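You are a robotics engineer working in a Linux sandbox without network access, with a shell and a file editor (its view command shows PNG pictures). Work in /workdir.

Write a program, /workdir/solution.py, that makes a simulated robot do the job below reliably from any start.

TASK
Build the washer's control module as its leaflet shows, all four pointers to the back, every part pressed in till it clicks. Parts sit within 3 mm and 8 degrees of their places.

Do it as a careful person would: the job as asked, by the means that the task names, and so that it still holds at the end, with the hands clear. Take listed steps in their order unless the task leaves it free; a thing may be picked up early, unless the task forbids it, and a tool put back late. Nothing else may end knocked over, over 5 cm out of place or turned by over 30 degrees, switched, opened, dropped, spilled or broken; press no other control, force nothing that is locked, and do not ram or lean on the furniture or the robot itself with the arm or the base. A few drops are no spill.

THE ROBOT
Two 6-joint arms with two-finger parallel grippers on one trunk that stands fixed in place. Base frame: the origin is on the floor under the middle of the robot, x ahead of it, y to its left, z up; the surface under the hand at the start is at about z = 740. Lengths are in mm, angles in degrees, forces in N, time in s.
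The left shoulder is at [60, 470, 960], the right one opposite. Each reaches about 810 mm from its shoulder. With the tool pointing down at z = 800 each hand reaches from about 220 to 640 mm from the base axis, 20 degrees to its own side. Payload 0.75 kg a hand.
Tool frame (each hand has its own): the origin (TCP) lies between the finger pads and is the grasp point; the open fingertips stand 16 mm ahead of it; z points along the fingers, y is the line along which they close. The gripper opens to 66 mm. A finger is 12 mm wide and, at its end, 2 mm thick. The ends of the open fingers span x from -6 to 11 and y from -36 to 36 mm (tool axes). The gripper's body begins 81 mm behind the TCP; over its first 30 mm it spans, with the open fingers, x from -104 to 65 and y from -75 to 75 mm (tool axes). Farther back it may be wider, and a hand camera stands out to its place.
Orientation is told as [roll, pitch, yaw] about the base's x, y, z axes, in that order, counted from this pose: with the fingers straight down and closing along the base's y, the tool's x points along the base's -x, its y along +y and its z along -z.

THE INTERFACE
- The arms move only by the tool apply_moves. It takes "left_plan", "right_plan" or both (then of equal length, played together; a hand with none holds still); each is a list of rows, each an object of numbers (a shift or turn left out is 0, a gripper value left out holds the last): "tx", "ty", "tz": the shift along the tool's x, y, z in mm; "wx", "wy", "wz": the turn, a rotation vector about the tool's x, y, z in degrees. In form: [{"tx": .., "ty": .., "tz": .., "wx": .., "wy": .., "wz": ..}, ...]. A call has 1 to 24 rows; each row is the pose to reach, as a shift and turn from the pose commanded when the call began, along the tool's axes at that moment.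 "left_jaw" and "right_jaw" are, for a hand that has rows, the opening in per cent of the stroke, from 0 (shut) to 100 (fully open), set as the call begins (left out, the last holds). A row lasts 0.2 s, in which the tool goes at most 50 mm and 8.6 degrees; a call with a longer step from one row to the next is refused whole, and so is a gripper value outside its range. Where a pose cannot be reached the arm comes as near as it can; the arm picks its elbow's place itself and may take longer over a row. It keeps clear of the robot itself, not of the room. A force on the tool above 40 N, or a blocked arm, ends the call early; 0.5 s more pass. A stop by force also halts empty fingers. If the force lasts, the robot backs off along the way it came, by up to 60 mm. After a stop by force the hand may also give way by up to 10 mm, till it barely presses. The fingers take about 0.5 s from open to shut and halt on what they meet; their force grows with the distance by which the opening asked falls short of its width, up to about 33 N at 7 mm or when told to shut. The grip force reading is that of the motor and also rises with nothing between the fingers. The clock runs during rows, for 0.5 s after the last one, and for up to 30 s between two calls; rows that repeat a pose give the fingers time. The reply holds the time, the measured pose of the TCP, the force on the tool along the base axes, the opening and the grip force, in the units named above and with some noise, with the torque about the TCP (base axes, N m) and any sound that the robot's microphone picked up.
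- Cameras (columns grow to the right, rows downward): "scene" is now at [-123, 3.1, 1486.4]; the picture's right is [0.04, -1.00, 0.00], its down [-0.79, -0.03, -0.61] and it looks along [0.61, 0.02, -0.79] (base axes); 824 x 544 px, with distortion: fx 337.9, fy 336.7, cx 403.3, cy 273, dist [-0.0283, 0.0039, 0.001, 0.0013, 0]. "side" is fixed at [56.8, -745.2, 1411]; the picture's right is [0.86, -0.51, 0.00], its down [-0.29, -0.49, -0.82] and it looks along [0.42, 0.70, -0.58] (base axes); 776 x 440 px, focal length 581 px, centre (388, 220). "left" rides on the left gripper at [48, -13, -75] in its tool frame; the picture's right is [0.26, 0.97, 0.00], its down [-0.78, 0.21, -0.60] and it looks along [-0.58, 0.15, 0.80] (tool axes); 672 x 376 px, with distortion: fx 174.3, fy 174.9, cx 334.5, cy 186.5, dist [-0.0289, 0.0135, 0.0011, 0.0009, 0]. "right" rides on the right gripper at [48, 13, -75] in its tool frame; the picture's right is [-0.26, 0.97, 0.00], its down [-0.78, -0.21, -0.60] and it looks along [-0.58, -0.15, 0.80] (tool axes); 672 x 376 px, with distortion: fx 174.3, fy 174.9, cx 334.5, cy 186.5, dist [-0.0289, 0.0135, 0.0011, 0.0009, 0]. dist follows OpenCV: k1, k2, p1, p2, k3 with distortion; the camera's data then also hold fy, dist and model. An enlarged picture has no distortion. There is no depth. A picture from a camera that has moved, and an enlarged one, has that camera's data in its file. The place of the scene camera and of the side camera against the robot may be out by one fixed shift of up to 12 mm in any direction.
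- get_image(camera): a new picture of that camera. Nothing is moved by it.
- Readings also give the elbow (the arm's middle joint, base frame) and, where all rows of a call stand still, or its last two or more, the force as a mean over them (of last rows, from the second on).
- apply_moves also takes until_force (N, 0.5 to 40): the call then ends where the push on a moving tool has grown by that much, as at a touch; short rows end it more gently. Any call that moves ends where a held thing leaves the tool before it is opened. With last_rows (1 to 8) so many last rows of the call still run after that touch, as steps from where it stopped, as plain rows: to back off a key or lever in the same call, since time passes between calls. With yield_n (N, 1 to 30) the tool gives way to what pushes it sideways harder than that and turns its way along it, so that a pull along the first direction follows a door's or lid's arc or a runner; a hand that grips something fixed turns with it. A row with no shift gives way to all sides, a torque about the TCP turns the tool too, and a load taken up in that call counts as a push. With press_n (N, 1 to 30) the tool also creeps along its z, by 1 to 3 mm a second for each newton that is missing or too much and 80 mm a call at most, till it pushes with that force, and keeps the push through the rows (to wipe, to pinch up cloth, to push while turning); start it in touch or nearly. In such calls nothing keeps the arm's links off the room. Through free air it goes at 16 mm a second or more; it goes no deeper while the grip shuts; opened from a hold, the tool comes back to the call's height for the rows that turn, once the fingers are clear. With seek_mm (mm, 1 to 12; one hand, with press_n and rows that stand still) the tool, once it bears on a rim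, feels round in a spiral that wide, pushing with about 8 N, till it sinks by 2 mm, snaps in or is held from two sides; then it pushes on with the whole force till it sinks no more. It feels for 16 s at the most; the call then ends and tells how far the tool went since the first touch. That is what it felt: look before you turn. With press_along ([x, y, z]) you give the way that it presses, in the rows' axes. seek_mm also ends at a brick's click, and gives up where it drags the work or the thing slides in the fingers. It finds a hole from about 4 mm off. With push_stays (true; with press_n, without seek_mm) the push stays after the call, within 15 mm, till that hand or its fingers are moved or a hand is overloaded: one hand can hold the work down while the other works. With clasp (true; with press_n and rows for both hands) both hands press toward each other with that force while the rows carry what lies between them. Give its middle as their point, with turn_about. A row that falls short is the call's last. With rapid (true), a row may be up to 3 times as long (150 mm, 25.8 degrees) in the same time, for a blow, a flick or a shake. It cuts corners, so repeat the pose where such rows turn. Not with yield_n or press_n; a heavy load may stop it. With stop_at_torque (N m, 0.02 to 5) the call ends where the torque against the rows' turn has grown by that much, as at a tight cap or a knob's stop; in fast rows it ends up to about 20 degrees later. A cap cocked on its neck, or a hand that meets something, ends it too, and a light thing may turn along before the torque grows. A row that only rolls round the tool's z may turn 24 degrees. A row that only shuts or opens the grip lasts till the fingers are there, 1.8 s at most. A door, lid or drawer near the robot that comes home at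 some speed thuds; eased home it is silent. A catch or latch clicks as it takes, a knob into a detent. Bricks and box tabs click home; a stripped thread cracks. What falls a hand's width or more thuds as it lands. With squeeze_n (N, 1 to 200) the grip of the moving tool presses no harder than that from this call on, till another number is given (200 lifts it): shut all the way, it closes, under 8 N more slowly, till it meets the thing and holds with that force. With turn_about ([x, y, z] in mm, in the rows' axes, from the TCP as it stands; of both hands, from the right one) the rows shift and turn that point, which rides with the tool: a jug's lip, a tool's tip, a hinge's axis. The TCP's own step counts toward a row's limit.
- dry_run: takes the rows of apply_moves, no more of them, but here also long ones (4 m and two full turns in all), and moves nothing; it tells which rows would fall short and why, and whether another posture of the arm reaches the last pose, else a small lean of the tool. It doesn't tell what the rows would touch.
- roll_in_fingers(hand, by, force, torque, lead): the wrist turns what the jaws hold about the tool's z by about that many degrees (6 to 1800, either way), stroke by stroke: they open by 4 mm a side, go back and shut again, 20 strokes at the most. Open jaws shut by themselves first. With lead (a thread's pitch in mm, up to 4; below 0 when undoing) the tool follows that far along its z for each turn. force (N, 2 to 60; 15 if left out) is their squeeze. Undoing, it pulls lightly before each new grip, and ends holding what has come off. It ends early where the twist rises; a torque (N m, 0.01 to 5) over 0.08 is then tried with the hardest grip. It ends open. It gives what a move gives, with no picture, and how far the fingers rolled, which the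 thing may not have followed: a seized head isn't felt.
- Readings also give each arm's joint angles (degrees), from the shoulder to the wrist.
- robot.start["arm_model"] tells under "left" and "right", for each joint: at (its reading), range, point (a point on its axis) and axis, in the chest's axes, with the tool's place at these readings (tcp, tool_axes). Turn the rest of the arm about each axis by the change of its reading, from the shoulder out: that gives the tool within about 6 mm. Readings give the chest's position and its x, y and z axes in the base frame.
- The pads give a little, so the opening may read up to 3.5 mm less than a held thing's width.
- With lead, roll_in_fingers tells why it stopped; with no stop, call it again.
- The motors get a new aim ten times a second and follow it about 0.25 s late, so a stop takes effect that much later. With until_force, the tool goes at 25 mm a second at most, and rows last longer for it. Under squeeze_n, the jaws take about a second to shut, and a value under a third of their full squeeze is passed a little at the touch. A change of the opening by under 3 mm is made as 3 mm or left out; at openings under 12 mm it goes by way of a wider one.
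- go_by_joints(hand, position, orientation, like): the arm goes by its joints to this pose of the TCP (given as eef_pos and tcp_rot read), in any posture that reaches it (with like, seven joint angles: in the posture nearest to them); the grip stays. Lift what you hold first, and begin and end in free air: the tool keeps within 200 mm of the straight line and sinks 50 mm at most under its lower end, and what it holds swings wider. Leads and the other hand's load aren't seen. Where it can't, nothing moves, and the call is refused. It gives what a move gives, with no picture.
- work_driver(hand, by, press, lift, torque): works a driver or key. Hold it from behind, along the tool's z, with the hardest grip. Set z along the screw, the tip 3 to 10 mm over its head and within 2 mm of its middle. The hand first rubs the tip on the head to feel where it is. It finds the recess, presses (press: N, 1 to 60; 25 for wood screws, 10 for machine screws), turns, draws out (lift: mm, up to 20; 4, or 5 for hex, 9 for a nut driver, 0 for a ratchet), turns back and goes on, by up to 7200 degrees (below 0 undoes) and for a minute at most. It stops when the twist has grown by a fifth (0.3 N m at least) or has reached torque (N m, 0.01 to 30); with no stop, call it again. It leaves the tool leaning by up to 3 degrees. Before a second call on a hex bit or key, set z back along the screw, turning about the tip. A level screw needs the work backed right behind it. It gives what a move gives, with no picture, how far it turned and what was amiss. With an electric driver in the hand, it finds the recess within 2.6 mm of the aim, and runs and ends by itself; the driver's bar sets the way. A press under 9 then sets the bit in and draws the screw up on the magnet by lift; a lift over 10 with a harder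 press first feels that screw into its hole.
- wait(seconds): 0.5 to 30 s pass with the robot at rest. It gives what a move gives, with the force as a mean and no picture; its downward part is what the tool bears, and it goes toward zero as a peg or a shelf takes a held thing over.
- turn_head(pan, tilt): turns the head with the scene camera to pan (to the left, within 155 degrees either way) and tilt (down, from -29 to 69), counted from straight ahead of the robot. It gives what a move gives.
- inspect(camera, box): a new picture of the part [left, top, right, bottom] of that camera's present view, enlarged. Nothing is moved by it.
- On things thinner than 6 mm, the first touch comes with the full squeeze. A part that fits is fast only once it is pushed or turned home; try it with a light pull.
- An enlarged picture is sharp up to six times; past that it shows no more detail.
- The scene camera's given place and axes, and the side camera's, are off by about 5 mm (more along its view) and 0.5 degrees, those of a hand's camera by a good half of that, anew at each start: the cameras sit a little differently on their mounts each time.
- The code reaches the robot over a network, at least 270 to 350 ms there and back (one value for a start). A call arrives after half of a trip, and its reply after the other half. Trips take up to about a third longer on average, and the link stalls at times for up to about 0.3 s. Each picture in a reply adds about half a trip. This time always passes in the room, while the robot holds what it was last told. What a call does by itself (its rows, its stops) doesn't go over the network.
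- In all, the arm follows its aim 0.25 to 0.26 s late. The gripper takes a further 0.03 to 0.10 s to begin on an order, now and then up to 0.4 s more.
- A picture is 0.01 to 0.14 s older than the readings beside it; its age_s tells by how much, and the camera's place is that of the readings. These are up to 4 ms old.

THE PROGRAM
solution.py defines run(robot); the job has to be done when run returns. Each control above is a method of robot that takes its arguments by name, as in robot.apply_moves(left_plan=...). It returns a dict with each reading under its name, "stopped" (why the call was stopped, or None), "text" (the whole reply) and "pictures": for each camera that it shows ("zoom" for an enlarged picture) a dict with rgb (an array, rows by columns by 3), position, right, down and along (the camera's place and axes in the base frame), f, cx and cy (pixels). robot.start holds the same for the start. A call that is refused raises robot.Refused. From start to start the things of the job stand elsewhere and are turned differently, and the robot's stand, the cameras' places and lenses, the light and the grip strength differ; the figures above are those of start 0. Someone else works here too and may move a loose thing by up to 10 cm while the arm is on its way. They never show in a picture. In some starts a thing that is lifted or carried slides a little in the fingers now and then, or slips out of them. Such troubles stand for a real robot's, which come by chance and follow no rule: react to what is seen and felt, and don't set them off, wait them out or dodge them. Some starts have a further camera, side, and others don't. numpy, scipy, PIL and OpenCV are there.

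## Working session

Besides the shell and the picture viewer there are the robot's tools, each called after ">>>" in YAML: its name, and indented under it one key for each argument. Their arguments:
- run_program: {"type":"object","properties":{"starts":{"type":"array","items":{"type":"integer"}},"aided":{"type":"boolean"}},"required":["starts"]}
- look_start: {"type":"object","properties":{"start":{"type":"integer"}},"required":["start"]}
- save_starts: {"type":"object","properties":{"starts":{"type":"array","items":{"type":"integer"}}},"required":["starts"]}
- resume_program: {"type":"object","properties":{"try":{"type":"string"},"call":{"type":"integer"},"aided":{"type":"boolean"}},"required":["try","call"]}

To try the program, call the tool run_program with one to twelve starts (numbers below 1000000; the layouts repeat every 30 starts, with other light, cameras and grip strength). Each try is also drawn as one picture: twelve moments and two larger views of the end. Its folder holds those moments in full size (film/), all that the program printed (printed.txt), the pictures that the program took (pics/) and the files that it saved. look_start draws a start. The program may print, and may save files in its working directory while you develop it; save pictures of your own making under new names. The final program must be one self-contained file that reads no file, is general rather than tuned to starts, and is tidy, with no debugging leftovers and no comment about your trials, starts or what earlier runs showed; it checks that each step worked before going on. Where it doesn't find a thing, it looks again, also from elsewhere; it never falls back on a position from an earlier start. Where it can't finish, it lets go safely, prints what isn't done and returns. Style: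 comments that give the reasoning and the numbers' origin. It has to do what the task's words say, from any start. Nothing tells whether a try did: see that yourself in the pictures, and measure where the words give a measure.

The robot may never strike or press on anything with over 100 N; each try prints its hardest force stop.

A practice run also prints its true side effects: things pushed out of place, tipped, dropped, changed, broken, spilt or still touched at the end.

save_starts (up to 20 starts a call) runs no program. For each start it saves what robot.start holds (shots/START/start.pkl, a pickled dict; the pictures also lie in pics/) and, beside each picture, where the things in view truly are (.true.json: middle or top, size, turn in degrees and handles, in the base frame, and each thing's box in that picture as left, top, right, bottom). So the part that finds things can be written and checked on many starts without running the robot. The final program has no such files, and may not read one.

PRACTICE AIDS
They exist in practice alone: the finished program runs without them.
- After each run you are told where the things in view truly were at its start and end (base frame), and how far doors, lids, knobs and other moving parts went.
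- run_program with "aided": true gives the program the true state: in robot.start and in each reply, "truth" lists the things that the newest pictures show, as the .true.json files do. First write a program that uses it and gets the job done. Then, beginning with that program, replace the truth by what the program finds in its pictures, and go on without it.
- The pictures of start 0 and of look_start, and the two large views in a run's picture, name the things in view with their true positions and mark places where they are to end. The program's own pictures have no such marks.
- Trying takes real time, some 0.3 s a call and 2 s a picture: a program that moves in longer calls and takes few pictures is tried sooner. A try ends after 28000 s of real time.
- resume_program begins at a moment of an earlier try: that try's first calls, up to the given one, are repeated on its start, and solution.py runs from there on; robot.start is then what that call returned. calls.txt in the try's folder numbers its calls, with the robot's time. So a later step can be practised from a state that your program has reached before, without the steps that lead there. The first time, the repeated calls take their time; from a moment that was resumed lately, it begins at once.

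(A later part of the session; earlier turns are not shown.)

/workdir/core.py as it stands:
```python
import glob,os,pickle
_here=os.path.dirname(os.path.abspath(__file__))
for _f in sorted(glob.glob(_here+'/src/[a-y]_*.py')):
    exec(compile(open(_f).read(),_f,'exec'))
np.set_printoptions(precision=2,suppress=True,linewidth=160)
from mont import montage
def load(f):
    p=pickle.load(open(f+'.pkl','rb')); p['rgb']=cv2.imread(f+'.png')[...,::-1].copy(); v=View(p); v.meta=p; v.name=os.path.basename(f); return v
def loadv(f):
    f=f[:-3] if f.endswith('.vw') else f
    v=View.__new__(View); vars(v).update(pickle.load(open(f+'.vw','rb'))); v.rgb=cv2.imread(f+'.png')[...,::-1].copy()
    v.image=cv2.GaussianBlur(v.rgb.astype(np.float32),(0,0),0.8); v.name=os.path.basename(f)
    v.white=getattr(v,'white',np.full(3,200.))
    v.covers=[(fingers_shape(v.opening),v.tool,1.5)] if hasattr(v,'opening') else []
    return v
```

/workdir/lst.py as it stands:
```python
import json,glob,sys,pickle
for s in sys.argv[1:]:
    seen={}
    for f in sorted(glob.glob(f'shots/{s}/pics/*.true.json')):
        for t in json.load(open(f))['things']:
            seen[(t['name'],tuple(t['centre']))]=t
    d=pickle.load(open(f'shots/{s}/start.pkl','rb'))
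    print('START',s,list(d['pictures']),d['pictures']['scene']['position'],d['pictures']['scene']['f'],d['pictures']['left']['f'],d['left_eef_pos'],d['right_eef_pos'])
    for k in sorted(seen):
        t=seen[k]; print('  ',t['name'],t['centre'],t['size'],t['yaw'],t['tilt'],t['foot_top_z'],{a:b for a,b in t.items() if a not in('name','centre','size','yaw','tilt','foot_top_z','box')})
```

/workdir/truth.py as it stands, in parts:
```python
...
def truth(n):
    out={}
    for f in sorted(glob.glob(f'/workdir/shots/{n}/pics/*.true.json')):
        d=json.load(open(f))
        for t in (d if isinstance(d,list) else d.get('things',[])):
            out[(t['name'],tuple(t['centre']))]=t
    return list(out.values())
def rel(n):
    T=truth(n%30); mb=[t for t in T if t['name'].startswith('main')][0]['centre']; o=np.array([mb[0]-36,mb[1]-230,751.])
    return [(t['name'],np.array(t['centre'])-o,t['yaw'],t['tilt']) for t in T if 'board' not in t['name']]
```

```bash
cd /workdir && cat src/f_bench.py src/g_parts.py
```

```text
# ---------------------------------------------------------------------------------------------
# Finding the tray, and calibrating the arms on it.
# ---------------------------------------------------------------------------------------------

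TABLE_HEIGHT = 740.0  # roughly, as the task gives it; the calibration measures the tray's own


def tool_pose(tip, azimuth=0.0, lean=0.0, roll=0.0):
    """The tool with its fingertips at a point, leaning from straight down toward an azimuth.

    At roll 0 the hand camera is on the low side of a leaning tool."""
    R = about(2, azimuth) @ about(1, -lean) @ TOOL_DOWN @ about(2, roll)
    return pose(R, np.asarray(tip, float) - R @ TIP)


def park_pose(arm):
    """Beside the tray, out of the scene camera's sight of it and out of the other arm's way."""
    return tool_pose(arm.shoulder + (270, -70 * arm.side, 30), -15 * arm.side)


def plain_pixels(picture, points):
    """Where points lie in a camera's plain picture, with its distortion."""
    axes = np.array([picture["right"], picture["down"], picture["along"]])
    seen = (np.asarray(points, float) - picture["position"]) @ axes.T
    flat = seen[..., :2] / np.maximum(seen[..., 2:], 1.0)
    k1, k2 = picture["dist"][:2] if picture.get("dist") is not None else (0, 0)
    square = (flat ** 2).sum(-1, keepdims=True).clip(0, 4)
    return flat * (1 + k1 * square + k2 * square ** 2) * picture["f"] \
        + (picture["cx"], picture["cy"])


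def mosaic(robot, picture, points):
    """One sharp view of the scene camera around some points, joined from enlarged pictures."""
    size = np.array(picture["rgb"].shape[1::-1])
    zoom = min(6.0, 2100 / picture["f"])  # about 0.45 mm to a pixel
    uv = plain_pixels(picture, points)
    low, high = uv.min(0).clip(0, size), uv.max(0).clip(0, size)
    tile = np.ceil(size / zoom)
    counts = np.ceil((high - low - 5) / (tile - 5)).clip(1).astype(int)
    starts = [np.linspace(low[k], high[k] - tile[k], counts[k]) if counts[k] > 1
              else np.array([(low[k] + high[k] - tile[k]) / 2]) for k in (0, 1)]
    tiles = []
    for corner in itertools.product(*starts):
        corner = np.clip(np.round(corner), 0, size - tile)
        box = np.r_[corner, corner + tile].astype(int).tolist()
        tiles.append(robot.inspect(camera="scene", box=box)["pictures"]["zoom"])
    f = tiles[0]["f"]
    origins = np.array([-np.array([t["cx"], t["cy"]]) * f / t["f"] for t in tiles])
    centre = -origins.min(0).round()
    whole = tuple((origins.max(0) + centre + size).astype(int).tolist())
    rgb = np.zeros(whole[::-1] + (3,), np.uint8)
    for t, origin in zip(tiles, origins):
        M = np.c_[np.eye(2) * f / t["f"], origin + centre]
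        cv2.warpAffine(np.ascontiguousarray(t["rgb"]), M, whole, rgb, cv2.INTER_LINEAR,
                       cv2.BORDER_TRANSPARENT)
    return View(dict(tiles[0], rgb=rgb, cx=centre[0], cy=centre[1]))


def find_mat(view):
    """The tray's rough pose: the large blue rectangle at the table's height, or None."""
    scale, origin = 4.0, np.array([100.0, -900.0])
    grid = np.stack(np.meshgrid(np.arange(250), np.arange(450), indexing="ij"), -1)
    level = TABLE_HEIGHT + MAT_HEIGHT
    uv = view.project(np.dstack([grid * scale + origin, np.full(grid.shape[:2], level)]))
    red, green, blue = np.moveaxis(view.colours(uv), -1, 0)
    for blueness in (1.25, 1.15, 1.35, 1.05):  # the light's colour varies; the wood is under 0.8
        mask = (blue > blueness * red) & (green > red) & view.inside(uv)
        mask = cv2.morphologyEx(mask.astype(np.uint8), cv2.MORPH_OPEN, np.ones((3, 3), np.uint8))
        count, labels, stats, _ = cv2.connectedComponentsWithStats(mask)
        for label in 1 + np.flatnonzero(stats[1:, cv2.CC_STAT_AREA] > 3000):
            cells = np.argwhere(labels == label) * scale + origin
            middle, sides, angle = cv2.minAreaRect(cells.astype(np.float32))
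            if np.abs(np.sort(sides) - (MAT_BACK - MAT_FRONT, 2 * MAT_SIDE)).max() < 50:
                yaw = (angle + (90 if sides[0] > sides[1] else 0) + 90) % 180 - 90
                return shift(*middle, level) @ spin(yaw) @ shift(-(MAT_BACK + MAT_FRONT) / 2)
    return None


def refit(views, shape, T, spread, covers=(), enough=0.88, hop=3.5):
    """Fits a shape, then hops aside: a fit may have settled on the next edge of several alike."""
    best = fit(views, shape, T, spread, covers, (10, 8, 6, 4, 3, 2, 1.5))
    for _ in range(3):
        if best[1] > enough:
            break
        hops = [fit(views, shape, best[0] @ shift(way * hop), spread, covers, (6, 4, 3, 2, 1.5), T)
                for way in (EX, -EX, EY, -EY, EZ, -EZ)]
        better = max(hops, key=lambda result: result[1])
        if better[1] < best[1] + 0.01:
            break
        best = better
    return best


def search(view, shape, T, reach, spread, covers=(), turns=(-4, -2, 0, 2, 4), depths=(0,)):
    """Fits a shape whose pose may be out by reach pixels, and by some turns and depths."""
    sight = unit(T[:3, 3] - view.T[:3, 3])
    guesses = [shift(sight * depth) @ T @ spin(turn) for turn in turns for depth in depths]
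    fits = [fit([view], shape, guess, spread, covers, (10, 8, 6, 4, 3, 2))
            for guess in [T] + [found for _, found in slide(view, shape, guesses, reach, covers, 4)[:3]]]
    return refit([view], shape, max(fits, key=lambda result: result[1])[0], spread, covers)


# Views for the calibration: a point of the tray (its y counts toward the arm's own side), and the
# tool's azimuth (counted inward), lean and roll. They span the postures that the job uses.
CALIBRATION_VIEWS = (((-20, 170), 20, 20, 0), ((-40, 170), 30, 0, 90), ((-70, 230), -60, 35, 0),
                     ((-70, 240), 110, 40, 0), ((-50, 90), 45, 40, 0), ((-10, 100), 0, 42, 180),
                     ((-30, 50), 80, 30, 180), ((-50, 220), 40, 5, -90))


def calibration_pose(arm, tray, height, target, azimuth, lean, roll):
    """A reachable pose whose camera looks past the fingers at the target, or as near as may be."""
    point = apply(tray, (target[0], -arm.side * target[1], 0))
    R = tool_pose((0, 0, 0), arm.side * azimuth, lean, arm.side * roll)[:3, :3]
    for pull in np.arange(0, 300, 15.0):
        aim = point + pull * unit((arm.shoulder + (330, 150 * arm.side, 0) - point) * (1, 1, 0))
        for gap in np.arange(150, 400, 10.0):
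            T = pose(R, aim - R @ (arm.camera[:3, 3] + gap * unit((-0.2, 0, 1))))
            if apply(T, hand_points(66))[:, 2].min() > height:
                break
        if arm.strain(T) < 3:
            return T, aim
    return None


def sighting(view, tray, found, doubt):
    """What a fit of the tray tells: the read joint angles, the camera's pose, and its weights."""
    seen = inverse(view.T) @ found
    carry = np.kron(np.eye(2), seen[:3, :3])  # from the tray's axes to the camera's
    carry[:3, 3:] = np.cross(seen[:3, 3], seen[:3, :3].T).T * np.pi / 180
    doubt = 4 * carry @ doubt @ carry.T + np.diag([0.3, 0.3, 0.3, 0.08, 0.08, 0.08]) ** 2
    return view.read, tray @ inverse(seen), np.linalg.inv(np.linalg.cholesky(doubt))


def solve_calibration(arm, sightings):
    """Finds the joints' offsets, the camera's mount and the stand that explain the sightings.

    Returns by how much each is missed, in mm and degrees."""
    # The task tells of 2 to 6 degrees at the hand, of some 3 mm and 0.3 degrees at its camera, and
    # of up to 12 mm for the scene camera, by which the tray was placed.
    doubt = np.array([3, 3, 3, 3, 3, 3, 3, 3, 3, 0.4, 0.4, 0.4, 12, 12, 12, 0.3, 0.3])

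    def misses(x):
        arm.offsets, arm.mount = x[:6], nudge(x[6:12])
        arm.base = shift(arm.shoulder) @ nudge(np.r_[x[12:], 0]) @ shift(-arm.shoulder)
        return np.array([motion_of(inverse(arm.eye(read)) @ eye) for read, eye, _ in sightings])

    def weighed(x):
        return np.r_[np.concatenate([s[2] @ miss for s, miss in zip(sightings, misses(x))]),
                     x / doubt]

    x = least_squares(weighed, np.zeros(17), x_scale=doubt, loss="soft_l1").x
    return misses(least_squares(weighed, x, x_scale=doubt, loss="cauchy", f_scale=2.0).x)


def calibrate(arm, tray, stage):
    """Shows the tray to the hand's camera from several sides, and fits the arm's errors to that."""
    views, sightings = [], []
    for target in CALIBRATION_VIEWS:
        rough = len(sightings) < 3  # until then the hand may be 30 mm from where it is read
        height = tray[2, 3] + (90 if rough else 60)
        found = calibration_pose(arm, tray, height, *target)
        if found is None:
            continue
        arm.travel(found[0], height + 10)
        view = arm.look(found[1], 200)
        views.append(view)
        T, share, doubt = search(view, stage, tray, 120 if rough else 40, (10, 10, 10, 3, 3, 3),
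                                 (), (-3, 0, 3), (-12, 0, 12) if rough else (0,))
        if share > 0.6:
            sightings.append(sighting(view, tray, T, doubt))
            solve_calibration(arm, sightings)
    # A fit may have gone astray while little was known; now each starts from what all agree on.
    for _ in range(2):
        sightings = []
        for view in views:
            arm.locate(view)
            T, share, doubt = fit([view], stage, tray, (4, 4, 4, 1, 1, 1))
            if share > 0.7:
                sightings.append(sighting(view, tray, T, doubt))
        if len(sightings) < 5:
            return False
        misses = solve_calibration(arm, sightings)
    for k, view in enumerate(views):  # DEV
        save(view, f"cal_{arm.name}{k}", opening=arm.opening)  # DEV
    print(arm.name, len(sightings), np.linalg.norm(misses[:, :3], axis=1).round(1))  # DEV
    return np.median(np.linalg.norm(misses[:, :3], axis=1)) < 1.5
# ---------------------------------------------------------------------------------------------
# The relief of all that stands on the table.
# ---------------------------------------------------------------------------------------------

class Relief:
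    """Heights in cells of 1 mm. The hand comes down from above, so they tell all it can meet."""

    ORIGIN, SIZE = np.array([200, -640]), (720, 1280)

    def __init__(self, z):
        self.z = np.full(self.SIZE, z, np.float32)  # a level, or another relief's heights

    def add(self, shape, T):
        for corners, planes, _ in shape.solids:
            corners, normals = apply(T, corners), planes[:, :3] @ T[:3, :3].T
            low = np.floor(corners[:, :2].min(0) - self.ORIGIN).astype(int).clip(0, self.SIZE)
            high = np.ceil(corners[:, :2].max(0) - self.ORIGIN + 1).astype(int).clip(0, self.SIZE)
            x = np.arange(low[0], high[0])[:, None] + self.ORIGIN[0] - T[0, 3]
            y = np.arange(low[1], high[1])[None, :] + self.ORIGIN[1] - T[1, 3]
            top, bottom = corners[:, 2].max(), corners[:, 2].min()
            for (nx, ny, nz), offset in zip(normals, planes[:, 3]):
                # Upright faces count as very steep; 0.3 mm more keeps thin pins from dropping out.
                z = T[2, 3] - (nx * x + ny * y + offset - 0.3 * (1 - abs(nz))) \
                    / (nz if abs(nz) > 1e-3 else 1e-3)
                top, bottom = (top, np.maximum(bottom, z)) if nz < -1e-3 \
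                    else (np.minimum(top, z), bottom)
            window = self.z[low[0]:high[0], low[1]:high[1]]
            np.maximum(window, np.where(top >= bottom, top, 0), out=window, casting="unsafe")
        return self

    def grown(self, margin):
        disc = cv2.getStructuringElement(cv2.MORPH_ELLIPSE, (2 * margin + 1,) * 2)
        return Relief(cv2.dilate(self.z, disc))

    def under(self, points):
        i = np.rint(points[..., 0] - self.ORIGIN[0]).astype(int).clip(0, self.SIZE[0] - 1)
        j = np.rint(points[..., 1] - self.ORIGIN[1]).astype(int).clip(0, self.SIZE[1] - 1)
        return self.z[i, j]

    def gap(self, points):
        """How far a set of points, or each of several sets, could sink."""
        return (points[..., 2] - self.under(points)).min(-1)


# ---------------------------------------------------------------------------------------------
# Finding loose parts: by colour, then by silhouette, then by edges.
# ---------------------------------------------------------------------------------------------

# Colours against white, measured in pictures: the mean and the spread of log(red / green),
# log(blue / green) and log(brightness).
COLOURS = {"mat": ((-0.22, 0.12, -0.4), (0.05, 0.04, 0.4)),
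           "wood": ((0.16, -0.26, -0.25), (0.05, 0.06, 0.35)),
           "black": ((-0.03, 0.05, -1.6), (0.13, 0.12, 0.33)),
           "blue": ((-0.56, 0.57, -0.5), (0.15, 0.10, 0.45)),
           "red": ((0.85, -0.06, -0.55), (0.22, 0.08, 0.55)),
           "orange": ((0.46, -0.68, -0.3), (0.08, 0.16, 0.5)),
           "yellow": ((0.11, -0.77, -0.25), (0.06, 0.18, 0.4)),
           "green": ((-0.66, -0.45, -0.6), (0.16, 0.14, 0.45)),
           "cream": ((0.015, -0.12, -0.25), (0.03, 0.04, 0.45)),
           "white": ((-0.015, 0.015, -0.15), (0.035, 0.03, 0.35)),
           "brass": ((0.02, -0.33, -1.1), (0.12, 0.16, 0.4))}
MAT_COLOUR = np.array([0.505, 0.635, 0.725])  # the steadiest measure of a camera's white
NAMES = list(COLOURS) + ["grey"]
FLOOR, HIDDEN = 100, 101  # more values of a backdrop than the colours' numbers
GRAIN = 0.6               # mm to a pixel while silhouettes are compared


def colour_shares(rgb, white):
    """For each colour, how likely each pixel has it."""
    level = np.log(rgb.astype(np.float32) / np.float32(white) + 0.04)
    features = (level[..., 0] - level[..., 1], level[..., 2] - level[..., 1], level.max(-1))
    odds = {}
    for name, (means, spreads) in COLOURS.items():
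        square = sum(((f - m) / s) ** 2 for f, m, s in zip(features, means, spreads))
        odds[name] = (1 + square / 8) ** -5.5 / float(np.prod(spreads))  # a bell with wide skirts
    total = sum(odds.values()) + 0.3
    return {name: odd / total for name, odd in odds.items()}


def white_of(views, tray):
    """How white looks to a camera, from the mat in its pictures."""
    grid = apply(tray, [(x, y, 0) for x in range(-200, 90, 8) for y in range(-340, 340, 8)])
    seen = []
    for view in views:
        uv = view.project(grid)
        seen.append(view.colours(uv[view.inside(uv) & (apply(inverse(view.T), grid)[:, 2] > 0)]))
    rgb = np.vstack(seen)[:, 0]
    return np.median(rgb[(rgb[:, 2] > 1.15 * rgb[:, 0]) & (rgb[:, 1] > 60)], 0) / MAT_COLOUR


def backdrop(view, things):
    """The depths and the colours' numbers that the known things, as (shape, pose), would show."""
    depth = np.full((view.height, view.width), 1e5, np.float32)
    labels = np.full(depth.shape, FLOOR, np.uint8)
    for shape, T in things:
        view.cast(shape, T, depth, labels, lambda c: FLOOR if c == "mat" else NAMES.index(c))
    for shape, T, _ in view.covers:
        view.cast(shape, T, depth, labels, lambda c: HIDDEN)
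    labels[view.rgb.max(2) == 0] = HIDDEN  # outside the picture
    return depth, labels


def near_mask(mask, reach):
    return cv2.dilate(mask.astype(np.uint8), np.ones((2 * reach + 1,) * 2, np.uint8)) > 0


class Spot:
    """The surroundings of a point in one view, ready to be compared with poses of a part."""

    def __init__(self, view, point, things, size=76.0):
        self.view = view.facing(point, size, GRAIN)
        coarse = np.linalg.norm(point - view.T[:3, 3]) / view.f > 0.3
        self.sharp = view.facing(point, size, 0.3 if coarse else 0.2)
        self.shares = colour_shares(self.view.rgb, view.white)
        self.depth, self.behind = backdrop(self.view, things)
        self.maps = {}

    def evidence(self, kind):
        """One layer for each of the kind's colours: from 1 where it shows to -1 where it does not.

        It is near 0 where something else may stand before the part, or would look the same."""
        if kind.name not in self.maps:
            shares, layers = self.shares, []
            hidden = near_mask(self.behind == HIDDEN, 2)
            floor = shares["mat"] + shares["wood"]
            against = np.where(near_mask(self.behind != FLOOR, 1), 0.3, 0.4 + 0.6 * floor)
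            for colour in kind.colours:
                p = shares[colour]
                if colour == "brass":  # pins are thin and take on their surroundings' colour
                    p = np.maximum(p, 0.6 * (1 - floor - shares[kind.colour]).clip(0))
                elif colour == kind.colour:  # across print and highlights
                    p = cv2.morphologyEx(p, cv2.MORPH_CLOSE, np.ones((5, 5), np.uint8))
                same = near_mask(self.behind == NAMES.index(colour), 2)
                layer = np.where(hidden, 0, np.where(same, 0.5 * (p - 0.5).clip(None, 0),
                                                     p - (1 - p) * against))
                # Pins and marks are small but tell which way the part lies: they count more. What
                # the body earns where they are is theirs too, so that they are not a loss.
                layers.append(1.5 * layer + layers[0].clip(0) if layers else layer)
            self.maps[kind.name] = np.dstack(layers).astype(np.float32)
        return self.maps[kind.name]

    def gain(self, kind, T):
        """The area, in square mm, that a pose explains less that which speaks against it."""
        image = np.zeros(self.behind.shape, np.uint8)
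        self.view.cast(kind.shape, T, self.depth + 0.5, image, lambda c: 1 + kind.colours.index(c))
        evidence = self.evidence(kind)
        around = near_mask(image, 5) & ~near_mask(image, 2)  # the colour should end with the part
        return GRAIN ** 2 * (sum(evidence[image == k + 1, k].sum() for k in range(len(kind.colours)))
                             - 0.6 * evidence[around, 0].clip(0).sum())

    def slide(self, kind, T, reach):
        """Slides a rough drawing of a pose across the picture: the best gain, its middle's ray."""
        image = np.zeros(self.behind.shape, np.uint8)
        height = apply(inverse(T), self.view.T[:3, 3])[2]
        for corners, _, colour in sorted(kind.shape.solids,  # they are stacked along Z
                                         key=lambda solid: -abs(height - solid[0][:, 2].mean())):
            self.view.paint(image, apply(T, corners), 1 + kind.colours.index(colour))
        u, v, width, height = cv2.boundingRect(image)
        if not width:
            return -np.inf, None
        left, top = max(u - reach, 0), max(v - reach, 0)
        drawing = image[v:v + height, u:u + width, None] == 1 + np.arange(len(kind.colours))
        gains = cv2.matchTemplate(
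            self.evidence(kind)[top:v + height + reach, left:u + width + reach],
            drawing.astype(np.float32), cv2.TM_CCORR)
        _, gain, _, (du, dv) = cv2.minMaxLoc(gains)
        middle = self.view.project(apply(T, kind.middle)) + (left + du - u, top + dv - v)
        return gain * GRAIN ** 2, self.view.rays(middle)


def any_turns(count):
    """Evenly spread orientations, by the super-Fibonacci spiral."""
    s = np.arange(count) + 0.5
    r, a, b = np.sqrt(s / count), 2 * np.pi * s / np.sqrt(2), 2 * np.pi * s / 1.533751168755
    rest = np.sqrt(1 - r ** 2)
    turns = Rotation.from_quat(np.c_[r * np.sin(a), r * np.cos(a), rest * np.sin(b),
                                     rest * np.cos(b)]).as_matrix()
    return turns


def landings(kind, R, eye, ray, relief):
    """The poses, with the part's middle on a ray, in which it just touches what is below."""
    turned = pose(R) @ shift(-kind.middle)
    heights = np.arange(TABLE_HEIGHT + 75, TABLE_HEIGHT, -0.5)
    middles = eye + ray * ((heights - eye[2]) / min(ray[2], -0.1))[:, None]
    gaps = relief.gap(apply(turned, kind.probes) + middles[:, None])
    touching = np.flatnonzero((gaps[:-1] > 0) & (gaps[1:] <= 0))
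    return [shift(middles[k] - EZ * max(gaps[k + 1], -0.5) * (gaps[k] < 1) + ray * 0.3) @ turned
            for k in touching]


def judge(kind, T, spots, spread, covers):
    """Fits a pose by its edges. Returns its worth (square mm explained, on average) and the pose."""
    T, share, _ = fit([spot.sharp for spot in spots], kind.shape, T, spread, covers, (5, 3, 2))
    gain = np.mean([spot.gain(kind, T) for spot in spots])
    return gain + 0.7 * kind.area * (share - 0.7), T


def spread_for(T, across, up, tilt, yaw):
    """A covariance that is given in the base's axes, in those of a pose."""
    carry = np.kron(np.eye(2), T[:3, :3].T)
    return carry @ np.diag(np.array([across, across, up, tilt, tilt, yaw]) ** 2) @ carry.T


def best_pose(kind, spots, point, relief, covers, anyhow=False, reach=16):
    """Looks for a part near a point: resting on a face or, with anyhow, leaning in any way."""
    spot, eye = spots[0], spots[0].view.T[:3, 3]
    if anyhow:
        turns = [R for R in any_turns(500 if kind.round else 1400) if kind.round or R[2, 0] > 0]
    else:
        turns = [about(2, yaw) @ rest[:3, :3] for k, rest in enumerate(kind.rests)
                 for yaw in np.arange(0, 180 if abs(rest[2, 2]) > 0.99 and not kind.round else 360,
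                                      12.0 if k == 0 or not kind.round else 45.0)]
    slid = [(*spot.slide(kind, pose(R, point) @ shift(-kind.middle), int(reach / GRAIN)), R)
            for R in turns]
    slid.sort(key=lambda item: -item[0])
    found, tried = [], []
    for gain, ray, R in slid[:60]:
        if len(tried) == (10 if anyhow else 5) or gain < max(0.7 * slid[0][0], 0.1 * kind.area):
            break
        if any(np.trace(R.T @ other) > 2.87 for other in tried):  # within 20 degrees
            continue
        tried.append(R)
        for T in landings(kind, R, eye, ray, relief):
            if anyhow:
                found.append(judge(kind, T, spots, spread_for(T, 3, 1.5, 12, 12), covers))
            elif relief.under(apply(T, kind.middle)) > apply(T, kind.probes)[:, 2].min() - 1.5:
                found.append(judge(kind, T, spots, spread_for(T, 2.5, 0.3, 0.7, 8), covers))
    return max(found, key=lambda item: item[0], default=(-np.inf, None))


# ---------------------------------------------------------------------------------------------
# The bench: where everything is believed to be.
# ---------------------------------------------------------------------------------------------

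NEEDED = collections.Counter(name for name, _, _ in itertools.chain(*STEPS))


class Part:
    def __init__(self, kind, T, worth):
        self.kind, self.T, self.worth = kind, T, worth  # worth: about 1 for a part in plain sight
        self.seat = None  # (carrier, pose on it), once it has been put in

    @property
    def middle(self):
        return apply(self.T, self.kind.middle)


class Bench:
    def __init__(self, tray):
        self.tray, self.level = tray, tray[2, 3]
        self.places = {name: tray @ T for name, T in STAND_PLACES.items()}
        self.shapes = dict(BOARDS, housing=HOUSING)
        self.parts = []
        self.ground = Relief(self.level - MAT_HEIGHT).add(TRAY, tray)
        self.scene = None

    def things(self, *without):
        """All that is known, as (shape, pose), but for some parts or carriers."""
        return [(TRAY, self.tray)] \
            + [(self.shapes[name], T) for name, T in self.places.items() if name not in without] \
            + [(part.kind.shape, part.T) for part in self.parts if part not in without]

    def relief(self, *without):
        relief = Relief(self.ground.z)
        for shape, T in self.things(*without)[1:]:
            relief.add(shape, T)
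        return relief

    def covers(self, view, point, *without, reach=45.0):
        """The solids that may stand between a camera and what is near a point."""
        sight, shape = unit(view.T[:3, 3] - point), Shape()
        for thing, T in self.things(*without):
            for solid in thing.solids:
                corners = apply(T, solid[0]) - point
                radius = np.linalg.norm(np.ptp(corners, axis=0)) / 2
                middle = corners.mean(0)
                if np.linalg.norm(middle - sight * max(middle @ sight, 0)) < radius + reach:
                    single = Shape()
                    single.solids = [solid]
                    shape.add(single, T)
        return [(shape, np.eye(4), 0.0)]

    def identify(self, kinds, views, point, *without, guess=None, relief=None):
        """The part, of one of some kinds, that best explains what views show near a point."""
        things, relief = self.things(*without), relief or self.relief(*without)
        spots = [Spot(view, point, things) for view in views]
        covers = self.covers(views[0], point, *without)
        found = []
        for kind in kinds:
            found.append((*best_pose(kind, spots, point, relief, covers), kind))
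            for x, y in NESTS if kind.pins else ():
                T = self.tray @ shift(x, y, NEST_TOP - 0.4)
                if np.linalg.norm(T[:2, 3] - point[:2]) < 25:
                    found.append((*judge(kind, T, spots, (1.5, 2, 0.5, 2, 2, 8), covers), kind))
        if guess is not None:
            kind, T = guess.kind, guess.T
            worth, T = judge(kind, T, spots, spread_for(T, 1.5, 0.5, 2, 4), covers)
            found.append((worth + 0.02 * kind.area, T, kind))
        worth, T, kind = max(found, key=lambda item: item[0])
        if 0.05 * kind.area < worth < 0.85 * kind.area:
            for kind in kinds:  # leaning on something is rare: it has to explain clearly more
                worth, T = best_pose(kind, spots, point, relief, covers, anyhow=True)
                found.append((worth - 0.08 * kind.area, T, kind))
        worth, T, kind = max(found, key=lambda item: item[0])
        return Part(kind, T, worth / kind.area)

    def missing(self):
        return NEEDED - collections.Counter(part.kind.name for part in self.parts)

    def patches(self, view, colours):
        """Patches of some colours that nothing known explains, largest first: (colour, point)."""
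        gap = np.linalg.norm(view.T[:3, 3] - view.on_level(
            np.array([view.width, view.height]) / 2, self.level))
        small = view.scaled(min(gap / view.f / 0.9, 1))  # about 0.9 mm to a pixel
        shares, behind = colour_shares(small.rgb, view.white), backdrop(small, self.things())[1]
        found = []
        for colour in colours:
            mask = (shares[colour] > 0.5) & ~near_mask(behind == NAMES.index(colour), 3) \
                & ~near_mask(behind == HIDDEN, 4)
            if colour == "black":  # shadows lie along and under things
                mask &= (shares[colour] > 0.9) & ~near_mask(behind != FLOOR, 4)
            mask = cv2.morphologyEx(mask.astype(np.uint8), cv2.MORPH_OPEN, np.ones((4, 4), np.uint8))
            count, _, stats, middles = cv2.connectedComponentsWithStats(mask)
            for area, uv in zip(stats[1:, cv2.CC_STAT_AREA], middles[1:]):
                point = small.on_level(uv, self.level + 8)
                x, y, _ = apply(inverse(self.tray), point)
                if 25 < area < 6000 and -262 < x < 230 and abs(y) < 480 \
                        and self.ground.under(point) < self.level + 25:
                    found.append((area, colour, point))
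        return [item[1:] for item in sorted(found, key=lambda item: -item[0])]

    def discover(self, view, least=0.4):
        """Adds the missing parts that a view shows."""
        for _ in range(3):  # parts that touch make one patch: each round takes one of them
            missing, relief = self.missing(), self.relief()
            kinds = [KINDS[name] for name in missing]
            found = [self.identify([kind for kind in kinds if kind.colour == colour], [view], point,
                                   relief=relief)
                     for colour, point in self.patches(view, {kind.colour for kind in kinds})]
            count = len(self.parts)
            for part in sorted(found, key=lambda part: -part.worth * part.kind.area ** 0.3):
                if part.worth > least and self.missing()[part.kind.name] and all(
                        np.linalg.norm(np.cross(other.middle - part.middle,
                                                unit(part.middle - view.T[:3, 3]))) > 10
                        for other in self.parts):
                    self.parts.append(part)
            if count == len(self.parts) or not self.missing():
                return
```

View /workdir/start0/pics/000_scene.png

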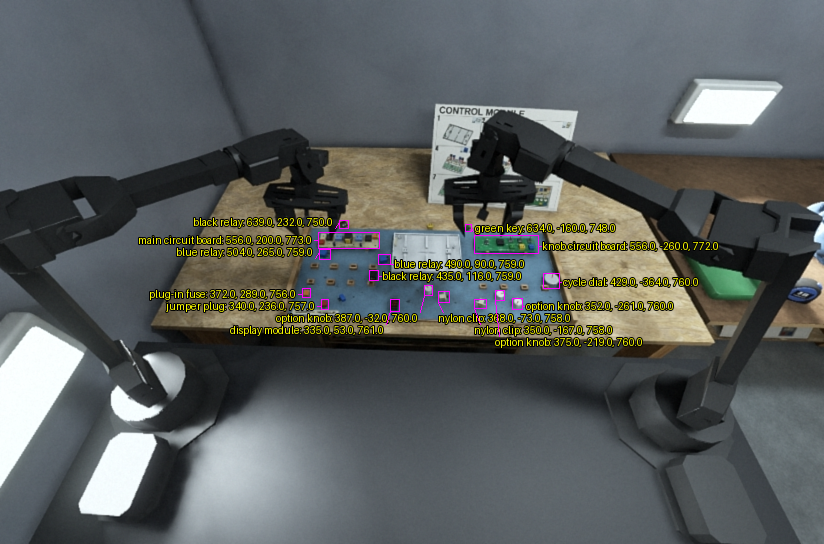

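```bash
cd /workdir && cat tmp/det.py && ls runs runs/013_start1 tmp | head -120
```

```text
import sys,time; sys.path.insert(0,'/workdir')
from core import *; from truth import *
SC=[(0,'runs/010_start0/scene')]+[(n,f'runs/013_start{n}/scene') for n in(1,3,4,5,6,7,8)]
NM={'nylon clip':'clip','jumper plug':'jumper','plug-in fuse':'fuse','display module':'display','cycle dial':'dial','option knob':'knob'}
if __name__=='__main__':
  crops=[];labels=[]
  for n,f in SC:
    if len(sys.argv)>1 and str(n) not in sys.argv[1:]: continue
    v=loadv(f); tray=v.tray; t0=time.time(); v.white=white_of([v],tray)
    b=Bench(tray); b.discover(v); TR=rel(n)
    print(n,'missing',dict(b.missing()),'%.1f s'%(time.time()-t0),' '.join('%.2f'%p.worth for p in b.parts))
    for p in b.parts:
        kind,T=p.kind,p.T
        c=apply(inverse(tray)@T,(0,0,(kind.height-kind.pins)/2)); tilt=angle_between(T[:3,2],EZ)
        tr=min(TR,key=lambda t:np.linalg.norm(t[1]-c)); known=kind.name not in('blue key','yellow key')
        bad=known and (np.linalg.norm(tr[1]-c)>1.6 or abs(tilt-tr[3])>5 or NM.get(tr[0],tr[0])!=kind.name or kind.round and abs(wrap(heading(T[:3,0])-tr[2]))>6)
        if bad: print('  %-12s %.2f'%(kind.name,p.worth),c.round(0),'%3.0f %3.0f'%(tilt,heading(T[:3,0])),'|',tr[0],(c-tr[1]).round(1),tr[3],tr[2])
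        if bad or p.worth<.7 or not known and abs(tilt-90)>3:
            im=draw(v.facing(p.middle,50,.25),kind.shape,T); crops.append(im); labels.append('%d %s %.2f'%(n,kind.name[:7],p.worth))
  montage(crops,8,'tmp/o.png',200,labels)
runs:
002_start1
003_start0
004_start0
005_start0
006_start0
007_start2
008_start0
008_start2
008_start3
009_start0
009_start1
010_start0
011_start0
012_start0
012_start1
013_start1
013_start2
013_start3
013_start4
013_start5
013_start6
013_start7
013_start8

runs/013_start1:
cal_left0.png
cal_left0.vw
cal_left1.png
cal_left1.vw
cal_left2.png
cal_left2.vw
cal_left3.png
cal_left3.vw
cal_left4.png
cal_left4.vw
cal_left5.png
cal_left5.vw
cal_left6.png
cal_left6.vw
cal_left7.png
cal_left7.vw
cal_right0.png
cal_right0.vw
cal_right1.png
cal_right1.vw
cal_right2.png
cal_right2.vw
cal_right3.png
cal_right3.vw
cal_right4.png
cal_right4.vw
cal_right5.png
cal_right5.vw
cal_right6.png
cal_right6.vw
cal_right7.png
cal_right7.vw
calls.txt
film
film.png
pics
printed.txt
scene.png
scene.vw
scene2.png
scene2.vw
solution.py

tmp:
S.pkl
ba_h.pkl
ba_k.pkl
ba_m.pkl
body.png
body.py
calo.py
col.py
det.py
ev.py
lab.py
m.png
m2.png
mh.png
mk.png
mm.png
o.png
sceneT.pkl
stats.py
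tab.py
```

View /workdir/runs/013_start1/scene2.png

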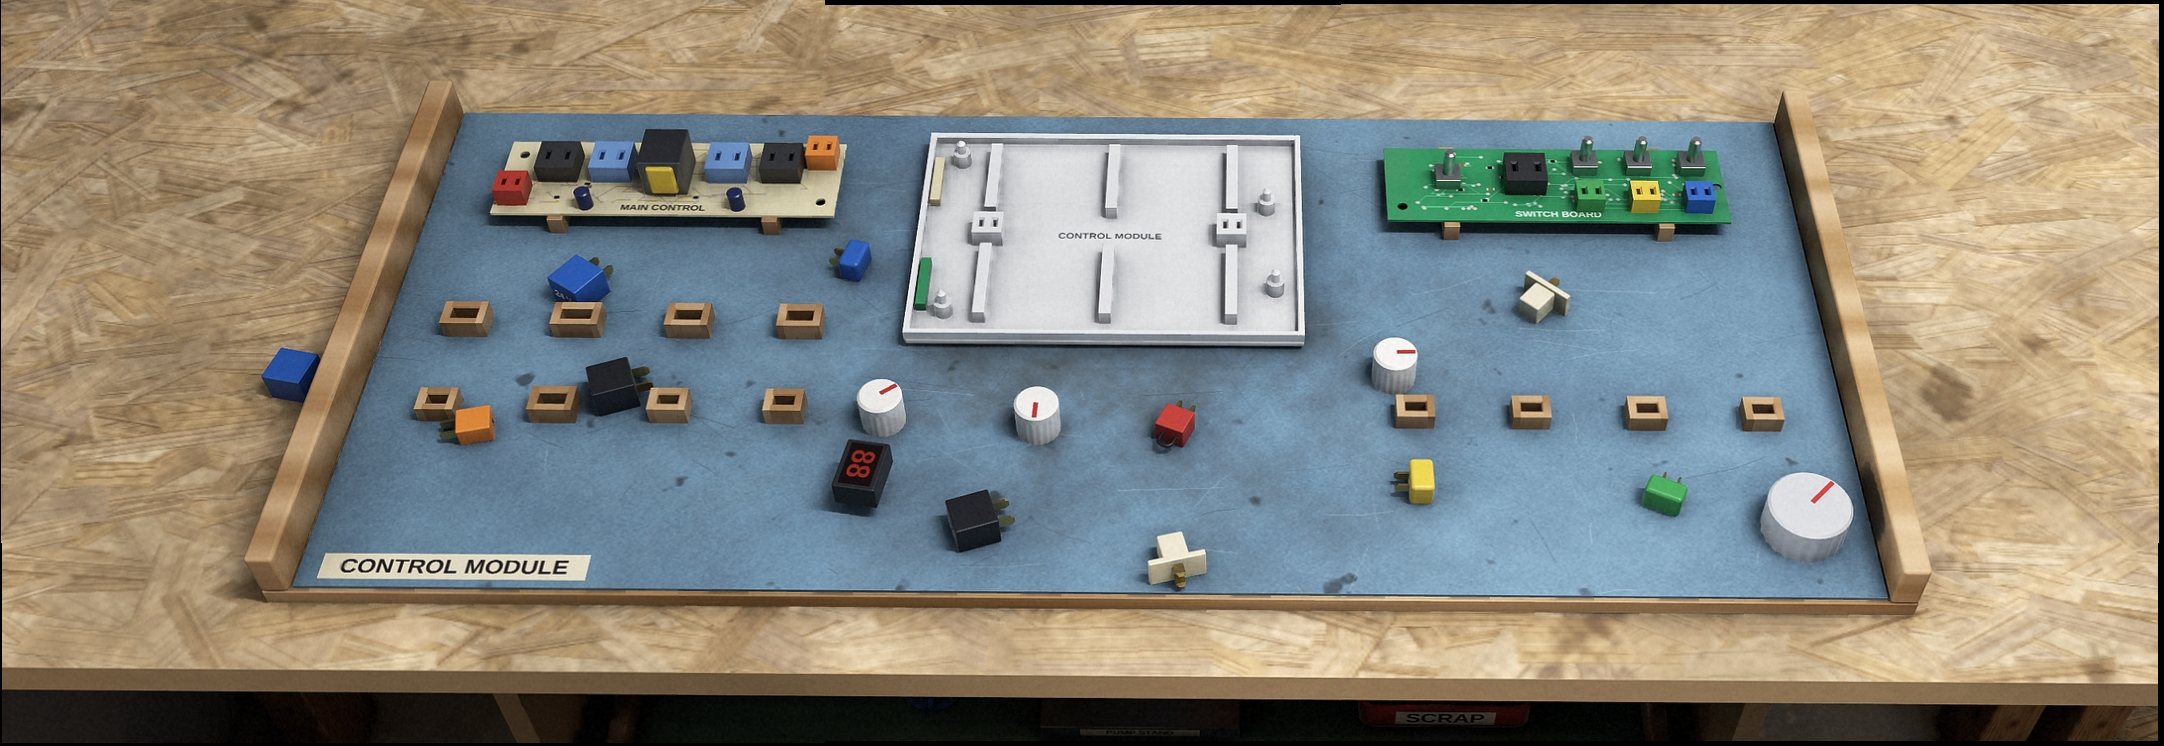

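```bash
cd /workdir && cat truth.py && python lst.py 1 && cat runs/013_start1/printed.txt | head -30 && head -20 runs/013_start1/calls.txt && tail -3 runs/013_start1/calls.txt; cat exp.py; python - <<'E'
from truth import *
import json,glob
for n in range(20):
    t=truth(n)
    m=[x for x in (t if isinstance(t,list) else t.values())]
    print(n, [ (x.get('name'),x.get('middle')) for x in m if 'main' in x.get('name','')] if isinstance(m[0],dict) else m[0])
E
```

```text
import json,glob,numpy as np
def truth(n):
    out={}
    for f in sorted(glob.glob(f'/workdir/shots/{n}/pics/*.true.json')):
        d=json.load(open(f))
        for t in (d if isinstance(d,list) else d.get('things',[])):
            out[(t['name'],tuple(t['centre']))]=t
    return list(out.values())
def rel(n):
    T=truth(n%30); mb=[t for t in T if t['name'].startswith('main')][0]['centre']; o=np.array([mb[0]-36,mb[1]-230,751.])
    return [(t['name'],np.array(t['centre'])-o,t['yaw'],t['tilt']) for t in T if 'board' not in t['name']]
START 1 ['scene', 'right', 'left', 'side'] [-114.2   23.1 1503.9] 437.3 174.3 [359.4, 213.9, 1042.4] [345.5, -77.0, 981.7]
   black relay [437.0, 120.0, 759.0] [20.0, 16.0, 28.0] -160.0 90 [751.0, 767.0] {}
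   black relay [516.0, 299.0, 759.0] [20.0, 16.0, 28.0] -159.0 90 [751.0, 767.0] {}
   blue relay [529.0, 460.0, 748.0] [20.0, 16.0, 28.0] 168.0 90 [740.0, 756.0] {}
   blue relay [586.0, 331.0, 759.0] [20.0, 16.0, 28.0] -124.0 90 [751.0, 767.0] {}
   cycle dial [441.0, -254.0, 760.0] [38.0, 38.0, 19.0] -134.0 0 [751.0, 770.0] {}
   display module [458.0, 176.0, 761.0] [28.0, 20.0, 21.0] 171.0 0 [751.0, 772.0] {}
   green key [458.0, -193.0, 757.0] [18.0, 13.0, 18.0] -115.0 90 [751.0, 764.0] {}
   jumper plug [499.0, 32.0, 757.0] [15.0, 12.0, 22.0] -114.0 90 [751.0, 763.0] {}
   knob circuit board [656.0, -160.0, 772.0] [176.0, 54.0, 22.0] -90.0 0 [761.0, 783.0] {}
   main circuit board [656.0, 300.0, 773.0] [176.0, 54.0, 24.0] -90.0 0 [761.0, 785.0] {}
   nylon clip [415.0, 32.0, 758.0] [14.0, 26.0, 24.0] 15.0 94 [750.0, 766.0] {}
   nylon clip [579.0, -147.0, 758.0] [14.0, 26.0, 24.0] 138.0 94 [750.0, 766.0] {}
   option knob [498.0, 99.0, 760.0] [21.0, 21.0, 19.0] 88.0 0 [751.0, 770.0] {}
   option knob [502.0, 173.0, 760.0] [21.0, 21.0, 19.0] -143.0 0 [751.0, 770.0] {}
   option knob [531.0, -71.0, 760.0] [21.0, 21.0, 19.0] -179.0 0 [751.0, 770.0] {}
   plug-in fuse [492.0, 368.0, 756.0] [15.0, 10.0, 24.0] 13.0 90 [751.0, 761.0] {}
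tray [629.72  59.02 744.96   0.21  -0.11  -0.49] 0.9374900654092101
left 8 [0.3 0.2 0.8 0.2 0.6 0.2 0.7 0.4]
True [ 0.53 -0.18  0.12  0.03  1.77  0.3 ] [-1.54 -1.11 -0.43 -0.01  0.08 -0.01]
right 8 [0.8 0.5 1.  0.2 0.8 0.2 0.9 0.3]
True [ 0.6   0.09 -0.64 -3.77 -0.46 -1.75] [-2.49  2.84  1.94  0.12  0.01 -0.03]
1 2.0 s go_by_joints
2 4.3 s go_by_joints
3 5.8 s turn_head
4 6.1 s get_image
5 6.6 s inspect
6 7.1 s inspect
7 7.5 s inspect
8 8.0 s inspect
9 8.5 s inspect
10 8.9 s inspect
11 15.0 s apply_moves
12 15.3 s inspect
13 20.5 s apply_moves
14 20.8 s inspect
15 25.2 s apply_moves
16 25.5 s inspect
17 32.5 s apply_moves
18 35.0 s apply_moves
19 35.3 s inspect
20 40.1 s apply_moves
61 167.2 s inspect
62 167.6 s inspect
63 170.9 s turn_head
def run(robot):
    arms,tray,view=setup(robot)
    view2=mosaic(robot,robot.get_image(camera='scene')['pictures']['scene'],apply(tray,rectangle(-55,0,0,480,900))); view2.T=view.T
    save(view2,'scene2',tray=tray)
    robot.turn_head(pan=150,tilt=-20)
0 [('main circuit board', None)]
1 [('main circuit board', None)]
2 [('main circuit board', None)]
3 [('main circuit board', None)]
4 [('main circuit board', None)]
5 [('main circuit board', None)]
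6 [('main circuit board', None)]
7 [('main circuit board', None)]
8 [('main circuit board', None)]
9 [('main circuit board', None)]
10 [('main circuit board', None)]
11 [('main circuit board', None)]
12 [('main circuit board', None)]
13 [('main circuit board', None)]
14 [('main circuit board', None)]
15 [('main circuit board', None)]
16 [('main circuit board', None)]
17 [('main circuit board', None)]
18 [('main circuit board', None)]
19 [('main circuit board', None)]
```

```bash
cd /workdir && ls runs/007_start2 runs/006_start0 runs/005_start0| head -80; grep -n "def press\|C=\|tau" -r runs/012_start0/solution.py | head; sed -n '/^def run/,$p' runs/012_start0/solution.py | head -70
```

```text
runs/005_start0:
bk0.pkl
bk0.png
bk1.pkl
bk1.png
calls.txt
clip0.pkl
clip0.png
clip1.pkl
clip1.png
clipb0.pkl
clipb0.png
clipb1.pkl
clipb1.png
dial0.pkl
dial0.png
dial1.pkl
dial1.png
dis0.pkl
dis0.png
dis1.pkl
dis1.png
film
film.png
fus0.pkl
fus0.png
fus1.pkl
fus1.png
gk0.pkl
gk0.png
h1.pkl
h1.png
h3.pkl
h3.png
hR0.pkl
hR0.png
hR1.pkl
hR1.png
hl0.pkl
hl0.png
hl1.pkl
hl1.png
hr0.pkl
hr0.png
hr1.pkl
hr1.png
jum0.pkl
jum0.png
jum1.pkl
jum1.png
k0.pkl
k0.png
k1.pkl
k1.png
k2.pkl
k2.png
k3.pkl
k3.png
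kl0.pkl
kl0.png
kl1.pkl
kl1.png
kn0.pkl
kn0.png
kn1.pkl
kn1.png
kr0.pkl
kr0.png
kr1.pkl
kr1.png
m0.pkl
m0.png
m1.pkl
m1.png
m2.pkl
m2.png
m3.pkl
m3.png
ml0.pkl
ml0.png
def run(robot):
    arms=[Arm(robot,n) for n in('left','right')]
    for a in arms: a.jump(park_pose(a))
    seed=int(abs(robot.start['left_eef_pos'][0]*10)); rng=np.random.default_rng(seed); L=[]
    for a in arms:
        a.jump(tool_pose((420,-a.side*250,930),0,0,0))
        n=0
        while n<130:
            tip=np.array([rng.uniform(230,420),-a.side*rng.uniform(-200,600),745])
            T=tool_pose(tip,rng.uniform(-100,100),rng.choice([0,rng.uniform(0,50),45]),rng.choice([0,180,rng.uniform(-180,180)]))
            ups=[shift(0,0,z)@T for z in np.arange(130,-1,-10)]
            if max(a.strain(ups[0]),a.strain(T))>6: continue
            if apply(T,hand_points(66))[:,0].min()>260: continue
            q0,q1=a.q,a.joints(ups[0])
            way=[a.forward(q0+(q1-q0)*k/10) for k in range(1,10)]
            if max(np.linalg.norm(turn_of(inverse(a.aim)@P)) for P in way+ups)>170: continue
            t=dry(robot,a,way+ups); L.append((a.name,T,t)); n+=1
        a.jump(park_pose(a))
    pickle.dump(L,open('log.pkl','wb'))
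    print(robot.start['arm_model']['left'])
```

```bash
cd /workdir && python - <<'E'
from truth import *
for n in range(20):
    T=truth(n); mb=[t for t in T if t['name'].startswith('main')][0]['centre']
    front=[(round(-72-(c[0]+14)),nm[:9]) for nm,c,y,t in rel(n) if abs(c[1])<112 and c[0]<-60]
    print(n,mb[0]-36,mb[1]-230,sorted(front))
E
python - <<'E'
import json
print(open('/workdir/runs/013_start1/calls.txt').read()[-300:])
E
ls /workdir/runs/013_start1/pics | head; ls /workdir/start0 /workdir/start0/pics; ls /workdir/pics | head
```

```text
0 520.0 -30.0 [(47, 'option kn'), (66, 'nylon cli'), (99, 'display m')]
1 620.0 70.0 [(32, 'option kn'), (35, 'jumper pl'), (36, 'option kn'), (76, 'display m'), (97, 'black rel'), (119, 'nylon cli')]
2 520.0 70.0 [(15, 'green key'), (24, 'jumper pl'), (95, 'blue rela'), (113, 'nylon cli')]
3 520.0 170.0 [(14, 'display m'), (49, 'option kn'), (80, 'jumper pl'), (113, 'blue rela'), (122, 'cycle dia'), (127, 'nylon cli')]
4 520.0 -30.0 [(13, 'blue rela'), (28, 'cycle dia'), (58, 'black rel'), (122, 'display m')]
5 620.0 120.0 [(18, 'jumper pl'), (46, 'nylon cli'), (69, 'option kn'), (95, 'black rel'), (121, 'option kn')]
6 520.0 70.0 [(22, 'display m'), (60, 'nylon cli'), (75, 'option kn')]
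7 570.0 -30.0 [(35, 'option kn'), (43, 'blue rela'), (89, 'green key'), (92, 'option kn')]
8 520.0 70.0 [(22, 'plug-in f'), (81, 'nylon cli'), (92, 'nylon cli')]
9 520.0 20.0 [(19, 'option kn'), (26, 'black rel'), (29, 'option kn'), (113, 'plug-in f')]
10 520.0 -80.0 [(39, 'nylon cli'), (62, 'blue rela'), (91, 'cycle dia'), (97, 'black rel'), (115, 'option kn')]
11 520.0 20.0 [(16, 'blue rela')]
12 570.0 70.0 [(112, 'plug-in f')]
13 520.0 70.0 [(38, 'green key'), (49, 'nylon cli'), (55, 'black rel'), (105, 'option kn')]
14 520.0 70.0 [(85, 'nylon cli'), (116, 'nylon cli')]
15 520.0 70.0 [(38, 'nylon cli'), (56, 'black rel'), (117, 'blue rela')]
16 520.0 -30.0 [(24, 'option kn'), (71, 'option kn'), (117, 'jumper pl'), (121, 'green key')]
17 520.0 70.0 [(7, 'black rel'), (17, 'jumper pl'), (70, 'option kn'), (78, 'green key'), (111, 'plug-in f')]
18 520.0 70.0 [(21, 'option kn'), (33, 'green key'), (85, 'blue rela'), (85, 'cycle dia'), (106, 'option kn')]
19 520.0 70.0 [(17, 'option kn'), (42, 'plug-in f'), (81, 'green key'), (87, 'black rel')]
s apply_moves
50 140.2 s inspect
51 147.2 s apply_moves
52 152.9 s apply_moves
53 154.9 s apply_moves
54 155.2 s inspect
55 164.5 s apply_moves
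56 164.8 s get_image
57 165.3 s inspect
58 165.8 s inspect
59 166.2 s inspect
60 166.7 s inspect
61 167.2 s inspect
62 167.6 s inspect
63 170.9 s turn_head

000_left.json
000_left.png
000_right.json
000_right.png
000_scene.json
000_scene.png
000_side.json
000_side.png
005_scene.json
005_scene.png
/workdir/start0:
pics

/workdir/start0/pics:
000_left.json
000_left.png
000_right.json
000_right.png
000_scene.json
000_scene.png
000_side.json
000_side.png
```

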